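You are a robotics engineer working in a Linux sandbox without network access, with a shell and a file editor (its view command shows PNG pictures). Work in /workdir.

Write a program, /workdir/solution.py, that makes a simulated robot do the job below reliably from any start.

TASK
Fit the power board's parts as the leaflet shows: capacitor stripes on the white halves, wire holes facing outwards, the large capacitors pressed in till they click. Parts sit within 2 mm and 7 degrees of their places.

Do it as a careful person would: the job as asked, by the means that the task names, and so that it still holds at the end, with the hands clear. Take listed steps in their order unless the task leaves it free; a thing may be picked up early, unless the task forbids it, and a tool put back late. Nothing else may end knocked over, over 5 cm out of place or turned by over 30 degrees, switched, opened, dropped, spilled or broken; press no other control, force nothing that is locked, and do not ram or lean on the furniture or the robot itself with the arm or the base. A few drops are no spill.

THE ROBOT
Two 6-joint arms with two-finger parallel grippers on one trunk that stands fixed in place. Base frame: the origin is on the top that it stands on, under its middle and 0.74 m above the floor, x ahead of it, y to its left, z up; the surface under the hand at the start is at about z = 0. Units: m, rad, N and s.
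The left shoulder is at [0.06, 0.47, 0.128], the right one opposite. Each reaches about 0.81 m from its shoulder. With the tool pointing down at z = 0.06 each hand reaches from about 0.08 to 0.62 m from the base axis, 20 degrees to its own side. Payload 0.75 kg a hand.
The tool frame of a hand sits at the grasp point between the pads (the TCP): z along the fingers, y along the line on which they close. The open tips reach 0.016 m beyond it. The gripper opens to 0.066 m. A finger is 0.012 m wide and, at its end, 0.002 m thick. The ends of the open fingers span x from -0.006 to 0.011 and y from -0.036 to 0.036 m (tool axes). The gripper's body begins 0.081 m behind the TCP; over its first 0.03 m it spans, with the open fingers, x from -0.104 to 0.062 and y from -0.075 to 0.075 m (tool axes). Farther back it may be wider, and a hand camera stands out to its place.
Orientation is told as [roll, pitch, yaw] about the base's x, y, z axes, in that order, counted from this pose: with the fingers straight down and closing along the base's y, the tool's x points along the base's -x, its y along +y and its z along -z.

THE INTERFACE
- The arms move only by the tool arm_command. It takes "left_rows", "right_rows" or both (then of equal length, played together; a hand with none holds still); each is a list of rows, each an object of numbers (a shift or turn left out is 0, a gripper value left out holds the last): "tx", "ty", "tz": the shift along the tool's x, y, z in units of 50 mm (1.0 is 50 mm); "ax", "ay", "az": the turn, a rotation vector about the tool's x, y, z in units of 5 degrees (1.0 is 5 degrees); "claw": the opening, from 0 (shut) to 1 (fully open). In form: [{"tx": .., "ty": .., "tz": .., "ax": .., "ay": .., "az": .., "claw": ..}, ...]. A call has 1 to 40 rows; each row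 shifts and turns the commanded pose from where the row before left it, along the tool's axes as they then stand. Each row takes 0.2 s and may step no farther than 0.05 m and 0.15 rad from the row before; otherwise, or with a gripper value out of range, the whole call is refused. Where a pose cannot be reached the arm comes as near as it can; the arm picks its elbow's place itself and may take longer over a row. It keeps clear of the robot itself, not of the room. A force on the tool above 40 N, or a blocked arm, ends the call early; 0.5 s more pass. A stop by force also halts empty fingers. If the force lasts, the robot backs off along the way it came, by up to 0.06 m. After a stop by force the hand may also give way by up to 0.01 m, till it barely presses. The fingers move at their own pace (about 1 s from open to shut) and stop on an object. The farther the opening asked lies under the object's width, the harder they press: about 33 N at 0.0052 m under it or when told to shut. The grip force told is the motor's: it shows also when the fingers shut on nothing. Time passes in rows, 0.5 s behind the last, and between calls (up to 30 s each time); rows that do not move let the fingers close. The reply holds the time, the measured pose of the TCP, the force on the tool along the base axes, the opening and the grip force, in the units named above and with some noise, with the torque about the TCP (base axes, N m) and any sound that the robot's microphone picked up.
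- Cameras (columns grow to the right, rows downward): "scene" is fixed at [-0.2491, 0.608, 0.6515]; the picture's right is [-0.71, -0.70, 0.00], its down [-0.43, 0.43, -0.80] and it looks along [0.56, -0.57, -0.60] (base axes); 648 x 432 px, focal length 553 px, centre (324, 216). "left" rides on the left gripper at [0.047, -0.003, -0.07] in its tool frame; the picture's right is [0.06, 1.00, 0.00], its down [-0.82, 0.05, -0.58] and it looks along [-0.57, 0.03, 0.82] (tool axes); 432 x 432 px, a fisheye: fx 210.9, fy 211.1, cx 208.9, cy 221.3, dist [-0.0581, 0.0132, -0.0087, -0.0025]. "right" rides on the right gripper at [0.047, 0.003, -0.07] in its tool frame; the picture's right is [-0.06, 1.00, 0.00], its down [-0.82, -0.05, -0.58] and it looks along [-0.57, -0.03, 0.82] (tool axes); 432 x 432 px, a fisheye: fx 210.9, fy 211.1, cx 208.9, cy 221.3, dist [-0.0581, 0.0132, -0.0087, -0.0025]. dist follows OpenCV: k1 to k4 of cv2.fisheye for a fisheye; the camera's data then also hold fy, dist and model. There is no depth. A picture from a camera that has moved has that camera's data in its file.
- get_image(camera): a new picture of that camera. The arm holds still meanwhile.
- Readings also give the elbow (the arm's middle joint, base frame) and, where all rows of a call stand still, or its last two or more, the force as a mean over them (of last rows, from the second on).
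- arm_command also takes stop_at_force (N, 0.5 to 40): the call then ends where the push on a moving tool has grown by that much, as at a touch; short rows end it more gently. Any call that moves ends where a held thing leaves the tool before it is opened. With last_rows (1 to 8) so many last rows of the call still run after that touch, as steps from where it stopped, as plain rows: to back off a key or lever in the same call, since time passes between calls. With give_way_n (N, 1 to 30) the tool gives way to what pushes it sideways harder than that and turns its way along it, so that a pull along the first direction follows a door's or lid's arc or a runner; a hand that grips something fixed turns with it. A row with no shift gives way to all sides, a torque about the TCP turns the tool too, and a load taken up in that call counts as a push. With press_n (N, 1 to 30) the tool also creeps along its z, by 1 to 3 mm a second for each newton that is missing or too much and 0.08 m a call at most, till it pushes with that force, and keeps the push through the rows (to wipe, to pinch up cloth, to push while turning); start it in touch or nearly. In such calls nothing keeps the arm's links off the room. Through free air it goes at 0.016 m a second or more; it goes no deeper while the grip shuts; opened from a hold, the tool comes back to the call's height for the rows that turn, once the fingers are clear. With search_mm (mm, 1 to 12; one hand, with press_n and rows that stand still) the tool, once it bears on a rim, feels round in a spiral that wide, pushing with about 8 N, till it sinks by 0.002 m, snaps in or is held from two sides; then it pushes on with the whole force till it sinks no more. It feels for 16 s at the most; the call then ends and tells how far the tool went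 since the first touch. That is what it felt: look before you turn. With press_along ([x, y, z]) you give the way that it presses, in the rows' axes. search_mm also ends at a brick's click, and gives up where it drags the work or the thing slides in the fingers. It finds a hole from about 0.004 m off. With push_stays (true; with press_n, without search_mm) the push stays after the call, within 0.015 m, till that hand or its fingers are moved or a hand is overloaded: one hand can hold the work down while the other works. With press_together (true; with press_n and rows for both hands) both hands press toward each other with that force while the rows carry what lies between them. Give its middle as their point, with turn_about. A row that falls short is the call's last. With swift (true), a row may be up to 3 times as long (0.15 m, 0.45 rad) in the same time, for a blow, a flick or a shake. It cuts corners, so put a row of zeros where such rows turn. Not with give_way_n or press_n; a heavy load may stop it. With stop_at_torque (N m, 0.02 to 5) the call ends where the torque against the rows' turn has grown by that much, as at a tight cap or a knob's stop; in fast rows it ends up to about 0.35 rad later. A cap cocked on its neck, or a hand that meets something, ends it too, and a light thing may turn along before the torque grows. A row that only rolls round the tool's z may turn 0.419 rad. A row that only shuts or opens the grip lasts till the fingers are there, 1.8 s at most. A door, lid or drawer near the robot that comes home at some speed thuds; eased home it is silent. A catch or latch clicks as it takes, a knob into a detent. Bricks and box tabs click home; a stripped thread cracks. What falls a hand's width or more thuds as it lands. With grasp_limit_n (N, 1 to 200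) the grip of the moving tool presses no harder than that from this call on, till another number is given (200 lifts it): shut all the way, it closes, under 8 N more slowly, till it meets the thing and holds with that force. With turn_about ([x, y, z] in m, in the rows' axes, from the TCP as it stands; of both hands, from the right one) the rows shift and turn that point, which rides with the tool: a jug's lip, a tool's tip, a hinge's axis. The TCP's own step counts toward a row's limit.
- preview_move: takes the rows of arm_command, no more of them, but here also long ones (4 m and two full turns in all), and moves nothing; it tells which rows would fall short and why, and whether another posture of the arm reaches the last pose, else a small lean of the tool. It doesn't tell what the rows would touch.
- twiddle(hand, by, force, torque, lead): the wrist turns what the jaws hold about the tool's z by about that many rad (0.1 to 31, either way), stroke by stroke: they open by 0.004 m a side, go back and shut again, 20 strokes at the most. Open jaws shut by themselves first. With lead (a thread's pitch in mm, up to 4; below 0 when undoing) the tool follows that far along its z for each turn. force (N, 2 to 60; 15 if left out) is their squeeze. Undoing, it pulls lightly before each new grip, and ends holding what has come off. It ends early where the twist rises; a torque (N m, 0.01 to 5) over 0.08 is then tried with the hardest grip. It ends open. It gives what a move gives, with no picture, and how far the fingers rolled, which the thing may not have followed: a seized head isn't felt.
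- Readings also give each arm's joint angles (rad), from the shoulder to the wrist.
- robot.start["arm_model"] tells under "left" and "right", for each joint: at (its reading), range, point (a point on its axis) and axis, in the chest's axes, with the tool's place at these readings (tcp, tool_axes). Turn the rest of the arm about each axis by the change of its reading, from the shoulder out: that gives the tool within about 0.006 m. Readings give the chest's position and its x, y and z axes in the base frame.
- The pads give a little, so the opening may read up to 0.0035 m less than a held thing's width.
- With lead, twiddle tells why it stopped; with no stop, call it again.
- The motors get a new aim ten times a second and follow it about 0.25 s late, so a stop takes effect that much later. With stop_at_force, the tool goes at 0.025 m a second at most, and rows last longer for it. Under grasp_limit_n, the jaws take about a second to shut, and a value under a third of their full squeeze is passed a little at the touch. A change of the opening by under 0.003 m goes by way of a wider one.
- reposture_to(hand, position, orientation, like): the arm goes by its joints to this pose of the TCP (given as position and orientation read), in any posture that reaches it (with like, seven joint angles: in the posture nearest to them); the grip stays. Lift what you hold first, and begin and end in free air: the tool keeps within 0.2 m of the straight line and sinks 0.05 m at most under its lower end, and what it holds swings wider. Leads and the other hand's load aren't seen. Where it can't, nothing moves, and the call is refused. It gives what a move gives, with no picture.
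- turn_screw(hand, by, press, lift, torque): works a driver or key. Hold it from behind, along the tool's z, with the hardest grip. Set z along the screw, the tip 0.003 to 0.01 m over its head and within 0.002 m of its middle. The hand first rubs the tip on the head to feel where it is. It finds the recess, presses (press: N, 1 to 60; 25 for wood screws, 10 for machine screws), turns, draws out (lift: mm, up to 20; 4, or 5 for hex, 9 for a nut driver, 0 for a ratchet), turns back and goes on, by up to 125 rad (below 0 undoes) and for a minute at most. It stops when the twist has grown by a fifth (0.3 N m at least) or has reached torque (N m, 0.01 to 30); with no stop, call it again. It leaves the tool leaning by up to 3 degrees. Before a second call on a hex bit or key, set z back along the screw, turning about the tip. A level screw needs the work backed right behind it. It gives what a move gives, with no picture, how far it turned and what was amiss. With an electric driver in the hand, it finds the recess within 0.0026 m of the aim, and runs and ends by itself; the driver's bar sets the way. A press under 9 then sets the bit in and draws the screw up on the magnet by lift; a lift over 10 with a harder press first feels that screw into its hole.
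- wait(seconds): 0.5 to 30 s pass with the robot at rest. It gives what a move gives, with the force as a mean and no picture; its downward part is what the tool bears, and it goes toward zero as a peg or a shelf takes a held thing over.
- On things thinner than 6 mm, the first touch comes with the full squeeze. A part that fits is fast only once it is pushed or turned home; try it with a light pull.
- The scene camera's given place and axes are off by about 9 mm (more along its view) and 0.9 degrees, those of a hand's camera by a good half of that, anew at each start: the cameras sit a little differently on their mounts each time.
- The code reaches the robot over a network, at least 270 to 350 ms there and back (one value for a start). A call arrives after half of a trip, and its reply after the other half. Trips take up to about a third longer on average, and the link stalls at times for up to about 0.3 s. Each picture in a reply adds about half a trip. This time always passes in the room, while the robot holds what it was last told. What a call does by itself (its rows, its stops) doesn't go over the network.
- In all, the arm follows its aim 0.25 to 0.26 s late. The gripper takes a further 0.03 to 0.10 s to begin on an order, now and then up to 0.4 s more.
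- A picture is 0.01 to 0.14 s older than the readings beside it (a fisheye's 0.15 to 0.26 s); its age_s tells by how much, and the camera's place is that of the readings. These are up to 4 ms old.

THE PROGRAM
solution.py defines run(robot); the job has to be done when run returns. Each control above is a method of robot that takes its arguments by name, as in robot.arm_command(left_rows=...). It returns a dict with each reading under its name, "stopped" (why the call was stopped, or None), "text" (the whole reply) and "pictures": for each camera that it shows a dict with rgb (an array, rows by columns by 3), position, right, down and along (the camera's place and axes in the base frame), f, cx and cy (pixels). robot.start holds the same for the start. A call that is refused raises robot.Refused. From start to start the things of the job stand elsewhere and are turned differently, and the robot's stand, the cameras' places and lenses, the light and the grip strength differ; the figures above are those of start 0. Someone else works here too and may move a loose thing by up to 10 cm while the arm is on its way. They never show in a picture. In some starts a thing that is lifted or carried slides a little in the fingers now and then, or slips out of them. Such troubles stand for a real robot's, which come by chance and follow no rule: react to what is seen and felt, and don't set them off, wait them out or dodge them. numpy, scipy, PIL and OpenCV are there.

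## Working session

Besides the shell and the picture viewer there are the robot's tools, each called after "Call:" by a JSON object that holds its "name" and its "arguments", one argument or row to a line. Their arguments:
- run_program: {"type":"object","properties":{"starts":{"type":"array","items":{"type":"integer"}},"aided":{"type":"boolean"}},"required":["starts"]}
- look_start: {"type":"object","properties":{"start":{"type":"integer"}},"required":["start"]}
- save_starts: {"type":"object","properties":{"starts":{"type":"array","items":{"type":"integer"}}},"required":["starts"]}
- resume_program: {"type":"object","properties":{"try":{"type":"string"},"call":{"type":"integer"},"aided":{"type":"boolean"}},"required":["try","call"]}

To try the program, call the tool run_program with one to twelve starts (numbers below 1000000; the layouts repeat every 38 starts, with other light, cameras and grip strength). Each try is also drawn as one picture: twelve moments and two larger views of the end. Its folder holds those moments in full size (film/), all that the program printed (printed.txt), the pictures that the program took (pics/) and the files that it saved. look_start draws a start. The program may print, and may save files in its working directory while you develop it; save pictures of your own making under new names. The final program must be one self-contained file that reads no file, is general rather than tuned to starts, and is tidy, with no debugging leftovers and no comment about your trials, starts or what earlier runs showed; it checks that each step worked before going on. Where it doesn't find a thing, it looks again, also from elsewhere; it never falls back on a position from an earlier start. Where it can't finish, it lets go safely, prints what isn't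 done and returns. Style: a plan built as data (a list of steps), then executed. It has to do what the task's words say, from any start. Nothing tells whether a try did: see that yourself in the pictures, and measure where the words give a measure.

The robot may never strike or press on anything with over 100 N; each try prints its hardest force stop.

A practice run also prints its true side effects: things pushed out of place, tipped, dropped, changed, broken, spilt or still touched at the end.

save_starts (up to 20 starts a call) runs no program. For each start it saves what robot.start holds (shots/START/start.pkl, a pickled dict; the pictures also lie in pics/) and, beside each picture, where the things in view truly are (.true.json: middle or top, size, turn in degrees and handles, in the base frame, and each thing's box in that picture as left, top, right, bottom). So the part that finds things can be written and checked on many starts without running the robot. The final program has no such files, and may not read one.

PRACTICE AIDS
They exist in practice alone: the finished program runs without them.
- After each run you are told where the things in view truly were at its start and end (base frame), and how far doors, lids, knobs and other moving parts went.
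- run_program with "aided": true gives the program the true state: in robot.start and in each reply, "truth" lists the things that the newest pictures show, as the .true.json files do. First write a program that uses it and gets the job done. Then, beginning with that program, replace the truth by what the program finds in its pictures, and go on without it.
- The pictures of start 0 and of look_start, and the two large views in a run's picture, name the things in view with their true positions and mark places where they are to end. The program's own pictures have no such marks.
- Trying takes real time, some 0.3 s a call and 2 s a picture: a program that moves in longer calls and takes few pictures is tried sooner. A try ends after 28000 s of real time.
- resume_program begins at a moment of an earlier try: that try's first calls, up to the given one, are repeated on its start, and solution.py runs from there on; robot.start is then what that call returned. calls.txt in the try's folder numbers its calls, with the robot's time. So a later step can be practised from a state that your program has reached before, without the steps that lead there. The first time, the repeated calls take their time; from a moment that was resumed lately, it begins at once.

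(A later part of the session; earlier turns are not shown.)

```bash
cd /workdir; cat src/65_grasps.py src/70_handling.py
```

```text
# ---------------------------------------------------------------- ways to hold a part

STAND_OFF = shift(z=-0.04)
LIFTED = shift(z=0.046)
PAD_POINTS = np.array([(x, 0, z) for x in (1, 5, 9) for z in (15, 11, 7, 3, -1, -5)]) * MM


@dataclass(eq=False)
class Grasp:
    """The tool's pose in a part's frame, the part's width between the pads, and how poor a hold that is."""
    pose: np.ndarray
    width: float
    cost: float = 0.0
    plain: bool = False
    made: bool = False

    @cached_property
    def shut(self):
        return hand(self.width).at(self.pose)

    @cached_property
    def ajar(self):
        return hand(self.width + 0.009).at(self.pose)


def make_grasp(kind, spin, aside, lean, flip, height, back):
    """Fingers that close along a spin of the part's x, lean about that line, and stop short of a point in it."""
    across, side, _ = rz(spin * DEG).T
    width, depth = kind.size[:2] if kind.round else abs(np.array([across, side])) @ kind.size
    along = -np.cos(lean * DEG) * UP - np.sin(lean * DEG) * side
    R = np.stack([np.cross(flip * across, along), flip * across, along], 1)
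    G = pose(R, UP * height + side * aside - along * back - R @ PAD)
    pad = moved(G, PAD_POINTS)
    touching = (abs(pad @ side) < (0.005 if kind.round else depth / 2)) & (pad[:, 2] > 0) & (pad[:, 2] < kind.shoulder)
    cost = 1 - touching.mean() + back / (0.005 if kind.round else 0.02) + max(height - 0.012, 0) / 0.05
    return Grasp(G, width, cost, plain=spin % 90 == 0 and lean % 45 == 0)


@lru_cache(maxsize=1)
def grasps_of(kind):
    """Ways to hold a kind of part. Each is a list of grasps that reach less and less far over it."""
    heights = np.linspace(0.005, kind.shoulder - 0.005, 2 + int(kind.shoulder / 0.015))
    return [[make_grasp(kind, *grip, lean, flip, height, back * MM) for back in (0, 1.2, 2.4, 3.6)]
            for grip in kind.grips() for lean in range(-180, 180, 15) for flip in (1, -1) for height in heights]


def tilt_of(tool):
    return np.arccos(np.clip(-tool[2, 2], -1, 1))


def crowding(room, enough):
    """The cost of having less than enough room."""
    return 2 * max(0.0, 1 - room / enough) ** 2


def strain(q):
    """The cost of a posture that is near the end of a joint's range."""
    return 0.5 * (np.maximum(0, 1 - np.minimum(q - EASY_LOW, EASY_HIGH - q) / 0.25) ** 2).sum()


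@dataclass
class Hold:
    """An arm's grasp in a chain from hand to hand, with the cost so far."""
    cost: float
    arm: Arm
    grasp: Grasp
    before: "Hold" = None
    opening: float = 0.0

    def chain(self):
        return (self.before.chain() if self.before else []) + [self]


class Route:
    """Finds the holds, from hand to hand, that bring a part from where it is to its place."""

    def __init__(self, cell, part, goals=()):
        self.cell, self.part, self.passing = cell, part, 3.0 + 1.5 * part.passes
        self.fixed = TABLE + POST + cell.fixtures + together(other.solids() for other in cell.parts if other.fitted)
        self.others = together(other.solids() for other in cell.parts if other.loose and other is not part)
        self.spin = np.eye(4)
        if part.kind.round:
            closing = part.pose[1, :3] if part.holder else np.cross(part.pose[2, :3], UP)
            self.spin = pose(rz(np.arctan2(closing[1], closing[0])))
        self.goals = [goal @ self.spin for goal in goals]
        self.rest = shift(z=-part.foot * (abs(part.foot) < 0.004)) @ part.pose @ self.spin

    def picking(self, arm, grasp):
        """The hold that picks the part up in this way, or None."""
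        tool = self.rest @ grasp.pose
        if tilt_of(tool) > 55 * DEG or fingers(grasp.width + 0.007).at(tool).bounds[0][:, 2].min() < 0.0012:
            return None
        postures = [arm.reach(M) for M in (tool, tool @ STAND_OFF, LIFTED @ tool)]
        if any(q is None for q in postures):
            return None
        cost = grasp.cost + 0.8 * (tilt_of(tool) / (45 * DEG)) ** 2 + strain(postures[0])
        cost += 2 * sum(distance < 0.03 and angle < 25 * DEG for distance, angle in (apart(M, tool) for M in self.cell.tried))
        options = []
        for margin, penalty in ((0.006, 0), (0.003, 0.5)):
            opening = grasp.width + 2 * margin
            front = arm.bodies(postures[0], hand(opening))[0]
            firm, loose = front.gap(self.fixed[1:] + arm.guard), front.gap(self.others)
            if firm > 0.0008 and loose > -0.003:
                options.append(Hold(cost + penalty + crowding(firm, 0.003) + crowding(loose, 0.003), arm, grasp, None, opening))
            if min(firm, loose) > 0.003:
                break
        return min(options, key=lambda hold: hold.cost, default=None)

    def placing(self, arm, grasp):
        """The cost of fitting the part with this grasp, and the part's pose for it. A grasp once made may be worse."""
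        options = [(np.inf, None)]
        for goal in self.goals:
            tool = shift(z=0.003 * grasp.made) @ goal @ grasp.pose
            q = arm.reach(tool) if tilt_of(tool) < (48 + 7 * grasp.made) * DEG else None
            if q is not None and arm.reach(LIFTED @ tool) is not None:
                room = clearance(arm, q, hand(grasp.width + 0.005), self.fixed + self.others)
                if room > 0.0005:
                    cost = 3.5 * (tilt_of(tool) / (45 * DEG)) ** 2 + crowding(room, 0.004) + strain(q)
                    options.append((cost, goal @ inverse(self.spin)))
        return min(options, key=lambda option: option[0])

    def starts(self):
        """The holds to begin with, the best first."""
        if self.part.holder:
            arm = self.part.holder
            return [Hold(0.0, arm, Grasp(inverse(self.part.pose @ self.spin), arm.opening + MM, made=True))]
        holds = [next(filter(None, (self.picking(arm, grasp) for grasp in grasps)), None)
                 for arm in self.cell.arms for grasps in grasps_of(self.part.kind)]
        return sorted(filter(None, holds), key=lambda hold: hold.cost)

    def passed(self, holds, arm, grasp):
        """The hold that takes the part over from the best of these holds, or None."""
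        best = None
        for hold in holds:
            cost = hold.cost + self.passing + grasp.cost
            if best and cost >= best.cost:
                break
            parallel = hold.grasp.pose[:3, 2] @ grasp.pose[:3, 2]
            if hold.arm is not arm and parallel < 0.3:
                room = hold.grasp.shut.gap(grasp.ajar)
                room = room if room < 0.001 else min(room, hold.grasp.ajar.gap(grasp.shut))
                cost += crowding(room, 0.006) + parallel ** 2
                if room > 0.001 and (not best or cost < best.cost):
                    best = Hold(cost, arm, grasp, hold, grasp.width + 0.009)
        return best

    def find(self):
        """The cheapest chain of up to three holds, or an empty one."""
        holds, grasps = self.starts(), [grasps[0] for grasps in grasps_of(self.part.kind)]
        cost, best = min(((hold.cost + self.placing(hold.arm, hold.grasp)[0], hold) for hold in holds),
                         key=lambda option: option[0], default=(np.inf, None))
        ends = None
        for passes in (1, 2):
            if not holds or cost < holds[0].cost + self.passing + 0.5:
                break
            ends = ends or sorted(((self.placing(arm, grasp)[0] + grasp.cost, arm, grasp)
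                                   for arm in self.cell.arms for grasp in grasps), key=lambda end: end[0])
            for rest, arm, grasp in ends:
                last = self.passed([hold for hold in holds if hold.cost + self.passing + rest < cost], arm, grasp)
                if last and last.cost - grasp.cost + rest < cost:
                    cost, best = last.cost - grasp.cost + rest, last
            if passes == 1 and cost > holds[0].cost + 2 * self.passing + 1:
                holds = [self.passed(holds[:60], arm, grasp) for arm in self.cell.arms for grasp in grasps if grasp.plain]
                holds = sorted(filter(None, holds), key=lambda hold: hold.cost)
            else:
                break
        return best.chain() if np.isfinite(cost) else []


# ---------------------------------------------------------------- handling a part

ROLLS = np.array([-135, -45, 45, 135]) * DEG
ROLLING_HAND = column(118, (-145, -84)) + column(84, (-225, -62)) + prism(
    rectangle((-45, 45), (-45, 45), -64), rectangle((-30, 30), (-30, 30), 20))
FINGERTIPS = shift(x=0.005, z=0.016)
SHADED = 2.5


def meeting_options():
    """Costs, places and turns for two hands that meet, the best first."""
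    options = [((swing / 50) ** 2 + (lean / 40) ** 2 + (tip / 25) ** 2 + ((z - 0.1) / 0.07) ** 2 + 8 * dx,
                np.array([dx, 0, z]), rz(swing * DEG) @ ry(lean * DEG) @ rx(tip * DEG))
               for swing in (0, 20, -20, 40, -40, 60, -60) for lean in (0, 22, -22, 45, -45, 90, -90, 180)
               for tip in (0, 15, -15) for z in (0.1, 0.135, 0.18, 0.25) for dx in (0, 0.04, 0.12)]
    return sorted(options, key=lambda option: option[0])


MEETINGS = meeting_options()


def same_spin(seen, before):
    """A round part's pose, turned about its own axis to lie as near as it can to an earlier one."""
    R = seen[:3, :3].T @ before[:3, :3]
    return seen @ pose(rz(np.arctan2(R[1, 0] - R[0, 1], R[0, 0] + R[1, 1])))


class Hands(Bench):
    """Picks parts up, looks at them in the hand and passes them on."""

    def __init__(self, robot):
        super().__init__(robot)
        self.tried = []

    @staticmethod
    def where(part):
        return part.holder.here() @ part.pose if part.holder else part.pose

    def spot(self, arm, part):
        """The pose of a part right before the fingers, as this arm's camera sees it."""
        kind, before = part.kind, self.where(part)
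        centre, reach = moved(before, kind.middle), 0.01 if part.holder else 0.007
        glimpse = Glimpse(self.look(arm), centre, kind.radius + 0.02, 0.1 * MM, blockers=self.solids(None, part), lenience=2)
        doubt = [0.05] * 3 + [0.004] * 3 if part.holder else [0.03, 0.03, 0.1, 0.004, 0.004, 0.0012]
        fits = Fits(kind, [glimpse], before[:3, :3], centre, doubt).shake(8, 0.05, 0.002)
        fits.scan(disc(reach, 0.001) @ glimpse.axes.T, 8).draw(3, 2).shake(4, 0.04, 0.001).draw(2, 1.5, 1.2, 1).rank(1, 1)
        if fits.share[0] < 0.25 or np.linalg.norm(fits.centre[0] - centre) > reach + 0.002 * bool(part.holder):
            raise Trouble(f"the {kind.name} does not show where it was")
        return same_spin(fits.pose(), before) if kind.round else fits.pose()

    def close_on(self, hold, part, grasp):
        """Brings a hand's fingers round a part, guided by its camera, and shuts them."""
        arm = hold.arm
        self.travel(arm, arm.reach(self.where(part) @ grasp @ STAND_OFF), hold.opening, rest=2)
        seen = self.spot(arm, part)
        tool = seen @ grasp
        arm.move([tool @ shift(z=-0.028), tool @ shift(z=-0.004)], rest=1, stop_at_force=30)
        arm.move([tool], rest=1)
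        if arm.settle(tool, within(2.5, 1.3, 1)) > 4:
            raise Trouble(f"the fingers did not get round the {part.kind.name}")
        arm.grip(0.0)
        if not -0.0045 < arm.opening - hold.grasp.width < 0.002:
            self.let_go(arm, hold.opening)
            raise Trouble(f"the fingers missed the {part.kind.name}")
        part.pose, part.holder, part.width, part.measured = inverse(arm.here()) @ seen, arm, arm.opening, False
        part.pose = shift(y=-part.centre[1]) @ part.pose

    @staticmethod
    def let_go(arm, opening):
        """Opens the fingers and draws them back."""
        arm.grip(opening)
        arm.move([arm.here() @ STAND_OFF], step=0.02, rest=1)

    def release(self, part):
        """Leaves a held part where it is."""
        arm = part.holder
        arm.bear(0)
        part.pose, part.holder = self.where(part), None
        self.let_go(arm, part.width + 0.008)

    def seize(self, hold, part, spin):
        """Grasps a loose part, and notes that this way has been tried."""
        grasp = spin @ hold.grasp.pose
        self.tried.append(part.pose @ grasp)
        self.close_on(hold, part, grasp)

    def pick(self, hold, part, spin):
        self.seize(hold, part, spin)
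        hold.arm.move([LIFTED @ hold.arm.here()])

    def slide(self, part, view):
        """How far a part has slid in the fingers, across the sight of its hand's camera."""
        glimpse = Glimpse(view, part.centre, part.kind.radius + 0.014, MM, part.holder.here(), lenience=SHADED)
        steps = np.arange(-8, 8.1, 0.25)[:, None] * MM * unit(np.cross(glimpse.axes[:, 2], AXES[1]))
        fits = Fits(part.kind, [glimpse], [part.pose[:3, :3]] * len(steps), part.centre + steps, 1.0).rank(1.2, 1)
        return np.linalg.norm(fits.centre[0] - part.centre) if fits.share[0] > 0.1 else np.inf

    def meeting(self, giver, relative, fit):
        """Postures for both arms in which the taker's tool has this pose in the giver's, and which fit accepts."""
        taker, a, b = self.other(giver), UP, relative[:3, 2]
        across = unit(a - b)
        down = unit(a + b + 1e-3 * np.cross(across, AXES[0] + AXES[1] / 3))
        own = np.stack([np.cross(across, down), across, down], 1)
        ideal = np.diag([-giver.sign, giver.sign, -1.0]) @ own.T
        ground = np.array([max(self.board[0, 3] - 0.125, 0.1), 0, 0])
        scenery, best = self.scenery(), (np.inf, None)
        for cost, place, turned in MEETINGS:
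            if cost >= best[0]:
                break
            tool = pose(turned @ ideal, ground + place)
            mine = giver.joints(tool)
            theirs = None if mine is None else taker.reach(tool @ relative)
            if theirs is not None:
                cost += strain(theirs) + fit(mine, theirs, scenery)
                best = min(best, (cost, (mine, theirs)), key=lambda option: option[0])
        if not np.isfinite(best[0]):
            raise Trouble("the hands find no place to meet")
        return best[1]

    def inspect(self, part):
        """Measures how a part sits in the fingers, from the other camera's views of it as the wrist rolls."""
        giver, kind = part.holder, part.kind
        taker = self.other(giver)
        R = ry((140, 115, 150)[part.troubles % 3] * DEG)
        relative = pose(R, UP * part.centre[2] - R @ (SIGHT * 0.12 + taker.mount[:3, 3]))

        def fit(mine, theirs, scenery):
            if np.any(mine[:5] < EASY_LOW[:5]) or np.any(mine[:5] > EASY_HIGH[:5]):
                return np.inf
            rolling = ROLLING_HAND + part.solids()
            room = min(clearance(giver, mine, rolling, scenery), clearance(taker, theirs, hand(FULL_OPENING), scenery))
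            return strain(np.r_[mine[:5], 0]) if room > 0.012 else np.inf

        mine, theirs = self.meeting(giver, relative, fit)
        rolls = (ROLLS + (0, 25, -25)[part.troubles % 3] * DEG)[::1 if giver.at[5] < 0 else -1]
        self.travel(giver, np.r_[mine[:5], rolls[0]], rest=2)
        self.travel(taker, theirs, FULL_OPENING, rest=2)
        glimpses = [Glimpse(self.look(giver), part.centre, kind.radius + 0.02, 0.15 * MM, giver.here(), lenience=2)]
        for roll in rolls:
            if roll != rolls[0]:
                giver.follow(giver.joint_line(giver.at, np.r_[giver.at[:5], roll]), rest=2)
            glimpses.append(Glimpse(self.look(taker), part.centre, kind.radius + 0.022, 0.15 * MM, giver.here(), True, lenience=2))
        fits = fit_held(kind, glimpses, part.pose)
        if fits.share[0] < 0.2:
            raise Trouble(f"the {kind.name} does not show in the fingers")
        part.pose, part.measured = fits.pose(), True

    def hand_over(self, hold, part, spin):
        giver, taker, grasp = part.holder, hold.arm, spin @ hold.grasp.pose
        relative = part.pose @ grasp

        def fit(mine, theirs, scenery):
            tool = giver.tool(mine)
            back, away = taker.reach(tool @ relative @ STAND_OFF), giver.reach(tool @ STAND_OFF)
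            if back is None or away is None or giver.reach(tool) is None:
                return np.inf
            carried = self.carried(giver), hand(hold.opening)
            room = min(clearance(giver, mine, carried[0], scenery), clearance(taker, theirs, carried[1], scenery),
                       clearance(giver, away, carried[0], scenery), clearance(taker, back, carried[1], scenery))
            return strain(mine) if room > 0.012 else np.inf

        self.travel(giver, self.meeting(giver, relative, fit)[0], rest=1)
        if self.slide(part, self.look(giver)) > 0.002:
            self.inspect(part)
            return
        self.close_on(hold, part, grasp)
        part.passes += 1
        self.let_go(giver, giver.opening + 0.01)

    def put_down(self, part):
        """Lays a held part on a free place of the table."""
        arm, options = part.holder, []
        load, things = self.carried(arm, part.width + 0.008), self.scenery()[1:] + arm.base
        for x, y in itertools.product(np.arange(0.1, 0.45, 0.05), np.arange(0.05, 0.45, 0.05) * SIDE[arm.side]):
            room = column(20, (0, 30)).at(shift(x, y)).gap(things)
            for tilt, R in LOOKS if room > 0.01 else ():
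                depth, own = (-solids.at(pose(R)).bounds[0][:, 2].min() for solids in (load, part.solids()))
                options.append((tilt / 45 + (depth - own) / 0.003 - room / 0.02, pose(R, (x, y, depth + 0.0015))))
        for _, tool in sorted(options, key=lambda option: option[0]):
            postures = [arm.reach(M) for M in (LIFTED @ tool, tool, tool @ STAND_OFF)]
            if all(q is not None and clearance(arm, q, load, things) > 0.008 for q in postures):
                self.travel(arm, postures[0])
                arm.move([tool], rest=1, free=False)
                self.release(part)
                return
        raise Trouble(f"no free place for the {part.kind.name}")

    def poking(self, part, points):
        """An arm, and its tool's poses that bring the shut fingertips to these points at a part, or None."""
        scenery, options = self.scenery(part), []
        for arm, (tilt, R) in itertools.product(self.arms, LOOKS):
            tools = [pose(R, point) @ inverse(FINGERTIPS) for point in points]
            postures = [arm.reach(M) for M in [LIFTED @ tools[0]] + tools]
            if all(q is not None for q in postures):
                cost = tilt / 15 + strain(postures[1]) + 0.1 * effort(arm.at, postures[0])
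                options.append((cost, arm, tools, postures))
        for _, arm, tools, postures in sorted(options, key=lambda option: option[0]):
            if all(clearance(arm, q, hand(0.0), scenery) > 0.002 for q in postures):
                return arm, tools
        return None

    def shove(self, part):
        """Pushes a part that can't be grasped where it lies to where it has more room."""
        things, solids = self.scenery(part)[1:] + together(arm.base for arm in self.arms), part.solids()
        inward = unit((self.nearest_arm(part.centre).shoulder + (0.2, 0, 0) - part.centre) * [1, 1, 0])

        def promise(way):
            return min(solids.at(shift(*way * 0.035 + UP * 0.003)).gap(things), 0.02) + 0.004 * way @ inward

        for way in sorted(ROUND[::2, :, 0], key=promise, reverse=True):
            behind = ((part.centre - solids.corners) @ way).max() + 0.012
            start = (part.centre - way * behind) * [1, 1, 0] + UP * (max(part.foot, 0) + 0.005)
            plan = self.poking(part, [start, start + way * 0.04])
            if plan:
                arm, tools = plan
                self.travel(arm, arm.reach(LIFTED @ tools[0]), 0.0)
                arm.move(tools + [shift(*-way * 0.008) @ LIFTED @ tools[1]], step=0.006, stop_at_force=25)
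                part.pose = shift(*way * 0.032) @ part.pose
                return
        raise Trouble(f"there is no way to get at the {part.kind.name}")
```

```bash
cd /workdir; cat src/72_blocks.py src/75_fitting.py src/80_job.py
```

```text
# ---------------------------------------------------------------- parts that stick in a block

SWINGS = np.array([46, 38, 30, 22]) * DEG
HOLD_DOWN = 12


def rocked(grasp, angle, rise):
    """The tool's pose in a part's upright frame, when it has tipped that part onto an edge under one finger."""
    axis = np.cross(UP, grasp.pose[:3, 1])
    return shift(z=rise + grasp.width / 2 * abs(np.sin(angle))) @ pose(turn(axis * angle)) @ grasp.pose


def straightened(M, width):
    """The pose of a part of this width that leans on an edge, once it is set upright."""
    axis = np.cross(M[:3, 2], UP)
    lean = np.linalg.norm(axis)
    return pose(turn(unit(axis) * np.arcsin(min(lean, 1))) @ M[:3, :3], M[:3, 3] - UP * lean * width / 2)


class Puller(Hands):
    """Gets parts out of a block that would come up with them."""

    def __init__(self, robot):
        super().__init__(robot)
        self.rockings = []

    def rocked_ways(self, part):
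        """The directions in which a part was tipped before."""
        return [way for kind, point, way in self.rockings if kind is part.kind and np.linalg.norm(point - part.centre) < 0.05]

    def block_under(self, part):
        """The block in which a part may stand, or None."""
        blocks = (self.blocks[i:i + 1] for i in range(len(self.blocks.corners)))
        stands = abs(part.pose[2, 2]) > (0.55 if self.rocked_ways(part) else 0.88) and part.foot > 0.003
        return next((block for block in blocks if stands and block.gap(speck(part.centre)) < 0.008), None)

    @staticmethod
    def stroke(route, hold, block, side):
        """How hard it is to lever a part out to one side with a hold, and how far it can be tipped there."""
        kind, grasp, frame = route.part.kind, hold.grasp, straightened(route.rest, hold.grasp.width)
        across = side * grasp.pose[:3, 1]
        way = frame[:3, :3] @ across
        support = 0.5 - block.first_hit(frame[:3, 3] * [1, 1, 0] + UP * 0.006 + way / 2, -way[None])[0]
        levers = grasp.width / 2 - moved(inverse(route.spin), kind.pins) @ across
        strength = kind.shoulder - moved(grasp.pose, PAD)[2] + 0.007 + 0.6 * grasp.width
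        cost = 2 * levers.sum() / strength + 3 * np.clip(1 - support / 0.06, 0, 1)
        for angle in SWINGS:
            postures = [hold.arm.reach(frame @ rocked(grasp, side * angle * share, 0.003)) for share in (1, 0.5)]
            if all(q is not None and abs(q - postures[0]).max() < 1 and
                   clearance(hold.arm, q, hand(grasp.width), route.fixed + route.others) > 0.001 for q in postures):
                return cost + 4 * (SWINGS[0] - angle), side * angle
        return cost + 5, 0.0

    def rocking_hold(self, route, block):
        """The best deep hold for levering a part out, and the angles to which it tips the part in turn."""
        kind, options, before = route.part.kind, [], self.rocked_ways(route.part)
        deepest = max(kind.shoulder - 0.02, 0.0095)
        for arm, grip, lean, flip in itertools.product(self.arms, kind.grips(), (0, 15, -15, 30, -30), (1, -1)):
            holds = (route.picking(arm, make_grasp(kind, *grip, lean, flip, deepest + up, 0.0)) for up in (0, 0.002, 0.004))
            if hold := next(filter(None, holds), None):
                (easier, first), (harder, second) = sorted(self.stroke(route, hold, block, side) for side in (1, -1))
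                way = route.rest[:3, :3] @ hold.grasp.pose[:3, 1]
                cost = 0.6 * hold.cost + easier + 0.3 * harder + 2.5 * sum((way @ other) ** 2 for other in before)
                options.append((cost, hold, [angle for angle in (first, second) if angle]))
        if not options:
            raise Trouble(f"there is no room to grasp the {kind.name} in its block")
        return min(options, key=lambda option: option[0])[1:]

    @staticmethod
    def tip(part, grasp, frame, goal):
        """Tips a part in small steps, pushing its block down and following as it rises. Tells whether it went along."""
        def state():
            now = inverse(frame) @ arm.here() @ inverse(grasp.pose)
            lean = grasp.pose[:3, 1] @ now[:3, 2]
            return np.arcsin(lean), np.clip(now[2, 3] - grasp.width / 2 * abs(lean), 0, PIN_DEPTH)

        arm = part.holder
        start = state()[0]
        for angle in np.linspace(start, goal, 2 + int(abs(goal - start) / (8 * DEG)))[1:]:
            arm.move([frame @ rocked(grasp, angle, state()[1])], free=False, push=HOLD_DOWN)
            if angle * goal > 0 and arm.opening > part.width + 0.0035:
                return False
        return True

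    def comes_free(self, part):
        """Lifts a part a little, and tells from two pictures whether its block stays down. If not, it is lowered again."""
        arm, patterns, sights = part.holder, [], []
        tool, plane = arm.here(), shift(*self.where(part)[:2, 3], BLOCK_TOP)
        for height in (0.008, 0.019):
            arm.move([shift(z=height) @ tool], step=0.004, free=False, rest=2)
            blockers = self.solids() + part.solids().at(arm.here())
            rgb, seen = self.look(arm).flat(plane, (80, 80), 1.0, blockers)
            patterns.append(tints(140 * rgb, np.full(3, 140.0)))
            sights.append(seen)
        pink = cv2.dilate(np.maximum(*(likeness(tint, "pink", 1.5) for tint in patterns)), np.ones((7, 7))) > 0.5
        seen = sights[0] * sights[1]
        before, after = (np.stack([detail(tint[..., 0], seen), 3 * detail(tint[..., 1], seen)]) * pink for tint in patterns)
        if agreement(before, after) > 0.6:
            return True
        arm.move([shift(z=0.001) @ tool], step=0.004, free=False)
        return False

    def pull_out(self, part, block):
        """Takes a part off a block. Pins that stick are levered out by tipping the part to one side or the other."""
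        if part.pose[2, 2] < 0:
            part.pose = part.pose @ shift(z=part.kind.size[2]) @ pose(rx(np.pi))
        route, sunk = Route(self, part), part.foot < BLOCK_TOP - 0.002
        hold, angles = self.rocking_hold(route, block)
        arm, grasp, free = hold.arm, hold.grasp, False
        self.rockings.append((part.kind, part.centre, route.rest[:3, :3] @ grasp.pose[:3, 1]))
        self.seize(hold, part, route.spin)
        frame = straightened(arm.here() @ inverse(grasp.pose), grasp.width)
        try:
            free = not sunk and self.comes_free(part)
            for angle in angles * 2:
                free = free or self.tip(part, grasp, frame, angle) and self.comes_free(part)
            if not free:
                self.tip(part, grasp, frame, 0.0)
                free = self.comes_free(part)
        finally:
            if not free:
                self.release(part)
        if not free:
            raise Trouble(f"the {part.kind.name} sticks in its block")
        arm.move([shift(z=0.03) @ arm.here()])
        self.inspect(part)


# ---------------------------------------------------------------- fitting a part to the board

PIN_TIPS = shift(z=-PIN_DEPTH)
ENTERED = 0.0028
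CLICKING = "large capacitor"


@dataclass(eq=False)
class Place:
    """A place of the leaflet, the part that is in it, and whether that was seen to sit well."""
    name: str
    x: float
    y: float
    degrees: float
    part: Part = None
    clicked: bool = False
    done: bool = False

    def __str__(self):
        return f"the {self.name} at ({self.x}, {self.y}) mm of the board"

    def poses(self, board):
        """The poses in which a part is right here."""
        return [board @ place_pose(self.x, self.y, self.degrees + angle) for angle in KINDS[self.name].turns]


class HoleSearch:
    """Where the holes may lie beside the aim, after the pins have missed them at some points."""

    STEP = 0.25 * MM
    GRID = np.stack(np.meshgrid(*[np.arange(-20, 21) * STEP] * 2), -1)

    def __init__(self):
        squared = (self.GRID ** 2).sum(-1)
        self.odds = np.exp(-squared / (2 * (0.7 * MM) ** 2)) + 0.04 * np.exp(-squared / (2 * (1.8 * MM) ** 2))

    def missed(self, point):
        self.odds *= 1 - 0.9 / (1 + (np.linalg.norm(self.GRID - point, axis=-1) / MM) ** 8)

    def best(self):
        return self.GRID.reshape(-1, 2)[cv2.GaussianBlur(self.odds, (0, 0), 0.9 * MM / self.STEP).argmax()]


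class Fitter(Puller):
    """Puts held parts into the board and sees to it that they sit well."""

    def peck(self, part, aim):
        """Sets a part's pins down lightly on a point of the board. Tells where their tips end up."""
        arm, tips = part.holder, part.pose @ PIN_TIPS
        arm.move([shift(z=0.005) @ aim @ inverse(tips)], rest=1)
        arm.settle(aim, within(1.3, 0.45, 0.45), tips, loose=(1,), tries=3)
        arm.sink(tips, aim[2, 3] - PIN_DEPTH)
        if (arm.here() @ tips)[2, 3] > aim[2, 3] - ENTERED:
            arm.bear(9 if part.kind.name == CLICKING else 3, tips)
        return (arm.here() @ tips)[:3, 3]

    def press(self, arm, tip, place):
        """Presses a part home: lightly, or ever harder till it clicks. A stop by force ends that."""
        with suppress(Trouble):
            for force in (10, 16, 21, 25) if place.name == CLICKING else (7,):
                if force < 12 or not arm.clicked:
                    arm.bear(force, tip)
        place.clicked |= arm.clicked

    def insert(self, part, place, goal):
        """Finds the holes with a held part's pins, presses it home and lets go."""
        arm, local, search = part.holder, inverse(self.board) @ goal, HoleSearch()
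        arm.clicked = place.clicked = False
        for count in range(12):
            if count % 3 == 0:
                above = shift(z=0.014) if count else LIFTED
                if count:
                    arm.move([above @ goal @ inverse(part.pose)], rest=1)
                else:
                    self.travel(arm, arm.reach(above @ goal @ inverse(part.pose)), rest=2)
                view = self.look(arm)
                self.track_board(view)
                goal = self.board @ local
                if self.slide(part, view) > 0.0011:
                    part.measured = False
                    arm.move([LIFTED @ goal @ inverse(part.pose)])
                    return
            tips = moved(inverse(goal), self.peck(part, goal @ shift(*search.best())))
            if tips[2] < -ENTERED:
                break
            search.missed(tips[:2])
        else:
            self.board_in_doubt = True
            raise Trouble(f"the pins of the {place.name} did not find their holes")
        self.press(arm, part.pose, place)
        place.part, part.fitted = part, True
        self.release(part)

    def seating(self, place, views):
        """Where a fitted part is seen to be, in its place's frame, or None if it does not show there."""
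        part, kind = place.part, place.part.kind
        goal = min(place.poses(self.board), key=lambda goal: apart(goal, part.pose)[1])
        centre, neighbours = moved(goal, kind.middle), self.solids(None, part)
        glimpses = [Glimpse(view, centre, kind.radius + 0.016, 0.3 * MM, blockers=neighbours, lenience=SHADED) for view in views]
        fits = Fits(kind, glimpses, [goal[:3, :3]] * 4, centre + np.arange(4)[:, None] * 0.002 * UP, [0.08, 0.08, 0.05, 0.0015, 0.0015, 0.003])
        fits.vary(HALF_TURNS[:2]).shake(3, 0.06, 0.001)
        fits.bonus = 30.0 * (np.einsum("hij,ij->h", fits.R, goal[:3, :3]) > 2)
        fits.draw(3, 2, 1.5, 1.2, 1).rank(1, 1)
        if fits.share[0] < 0.25:
            return None
        return min((inverse(right) @ fits.pose() for right in place.poses(self.board)), key=lambda M: apart(M, np.eye(4))[1])

    def press_home(self, place, seen):
        """Presses on a fitted part's top with shut fingers."""
        part = place.part
        top = (place.poses(self.board)[0] @ shift(z=seen[2, 3] + part.kind.size[2]))[:3, 3]
        plan = self.poking(part, [top + UP * 0.003])
        if plan:
            arm, (tool,) = plan
            self.travel(arm, arm.reach(LIFTED @ tool), 0.0)
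            arm.move([tool], rest=1)
            arm.settle(tool, within(3, 1, 1.5))
            arm.clicked = False
            arm.sink(FINGERTIPS, top[2] - seen[2, 3] - 0.003)
            self.press(arm, FINGERTIPS, place)
            arm.move([LIFTED @ tool])

    def confirm(self, place, views=()):
        """Looks whether a part sits well. It is pressed if it stands high, and counts as loose again if it is astray."""
        views, point = list(views), moved(place.poses(self.board)[0], place.part.kind.middle)
        for pressed in (False, True):
            for count in (2, 4):
                for _ in range(count - len(views)):
                    views += filter(None, [self.look_at(self.nearest_arm(point), point, 0.13, views)])
                seen = self.seating(place, views)
                if seen is not None and sits_well(seen, 1.35 if pressed else 1):
                    break
            if seen is not None and sits_well(seen, 1.35 if pressed else 1) and (pressed or place.clicked or place.name != CLICKING):
                place.done, place.part.pose = True, min(place.poses(self.board), key=lambda goal: apart(goal, place.part.pose)[1])
                return
            if pressed or seen is None or np.hypot(*seen[:2, 3]) > 0.003 or apart(seen, np.eye(4))[1] > 20 * DEG:
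                break
            self.press_home(place, seen)
            views = []
        place.part.fitted, place.part, place.done = False, None, False
        self.board_in_doubt = True
        raise Trouble(f"{place} does not sit well")


def sits_well(seen, slack):
    distance, angle = apart(seen, np.eye(4))
    return distance < slack * 0.0014 and angle < slack * 5 * DEG


# ---------------------------------------------------------------- the job

class Job(Fitter):
    """The steps of the plan, and what to do when one of them fails."""

    def __init__(self, robot):
        super().__init__(robot)
        self.places = [Place(*entry) for entry in LEAFLET]

    def advance(self, place):
        """Makes the next move that brings a part to a place."""
        part = self.held(*self.arms)
        if part and (part.kind.name != place.name or part.troubles > 3):
            return self.put_down(part)
        if self.board_in_doubt:
            return self.find_board()
        if place.part:
            return self.confirm(place)
        part = part or self.locate(place.name, sum(other.name == place.name and not other.part for other in self.places))
        if part.loose and (block := self.block_under(part)):
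            return self.pull_out(part, block)
        route = Route(self, part, place.poses(self.board))
        holds = route.find()
        if part.loose:
            holds = holds or route.starts()
            return self.pick(holds[0], part, route.spin) if holds else self.shove(part)
        if not part.measured and (len(holds) < 2 or part.troubles):
            return self.inspect(part)
        if len(holds) > 1:
            return self.hand_over(holds[1], part, route.spin)
        if not holds:
            return self.put_down(part)
        return self.insert(part, place, route.placing(part.holder, holds[0].grasp)[1])

    def fit(self, place):
        for _ in range(16):
            if place.done:
                return
            self.advance(place)
        raise Trouble(f"no headway with {place}")

    def review(self):
        """Looks over the whole board from several sides, and again at any part that does not seem to sit well."""
        views = []
        for x in (-0.06, 0.0, 0.06):
            point, pair = moved(self.board, (x, 0, 0.015)), []
            for _ in range(2):
                pair += filter(None, [self.look_at(self.nearest_arm(point), point, 0.16, pair)])
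            views += pair
        self.track_board(views[-1])
        for place in self.places:
            if place.part:
                seen = self.seating(place, best_views(views, place.part.centre, 4))
                place.done = seen is not None and sits_well(seen, 1)

    def draw_back(self):
        """Frees both hands and takes them out of the way."""
        if part := self.held(*self.arms):
            self.put_down(part)
        for arm in self.arms:
            self.park(arm)

    def recover(self):
        """Gets the hands clear after a trouble, and looks for a part that has slipped out."""
        part, lost = self.held(*self.arms), False
        if part:
            part.troubles, part.measured = part.troubles + 1, False
            lost = part.holder.opening < part.width - 0.004
        if lost:
            part.pose, part.holder = self.where(part), None
            part.pose = shift(z=-part.foot) @ part.pose
        for arm in sorted(self.arms, key=lambda arm: bool(self.held(arm))):
            if clearance(arm, arm.at, self.carried(arm), self.scenery() + self.body(self.other(arm))) < 0.012:
                with suppress(Trouble):
                    if self.held(arm):
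                        arm.move([LIFTED @ arm.here()])
                    else:
                        self.let_go(arm, arm.opening + 0.006)
        for arm in self.arms:
            self.park(arm)
        if lost:
            self.search(part.kind.name, part.centre)

    def attempt(self, step):
        """Does a step, again and again if it fails. Tells whether it was done."""
        for _ in range(step.tries):
            try:
                step.action(*step.arguments)
                return True
            except (Trouble, self.robot.Refused) as trouble:
                print(f"{step.title}: {trouble}")
                with suppress(Trouble, self.robot.Refused):
                    self.recover()
        return False


@dataclass
class Step:
    """A step of the plan. Without one that is vital, those after it make no sense."""
    title: str
    action: Callable
    arguments: tuple = ()
    tries: int = 3
    vital: bool = False


def make_plan(job):
    return [
        Step("find the board and calibrate the arms", job.calibrate, vital=True),
        Step("find the parts", job.survey, vital=True),
        *(Step(f"fit {place}", job.fit, (place,), tries=8) for place in job.places),
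        Step("look over the board", job.review),
        *(Step(f"make sure of {place}", job.fit, (place,), tries=4) for place in job.places),
    ]


def run(robot):
    job = Job(robot)
    try:
        for step in make_plan(job):
            if not job.attempt(step) and step.vital:
                break
    finally:
        job.attempt(Step("draw the hands back", job.draw_back))
        undone = [str(place) for place in job.places if not place.done]
        print("Not done: " + "; ".join(undone) if undone else "All parts are fitted.")
```

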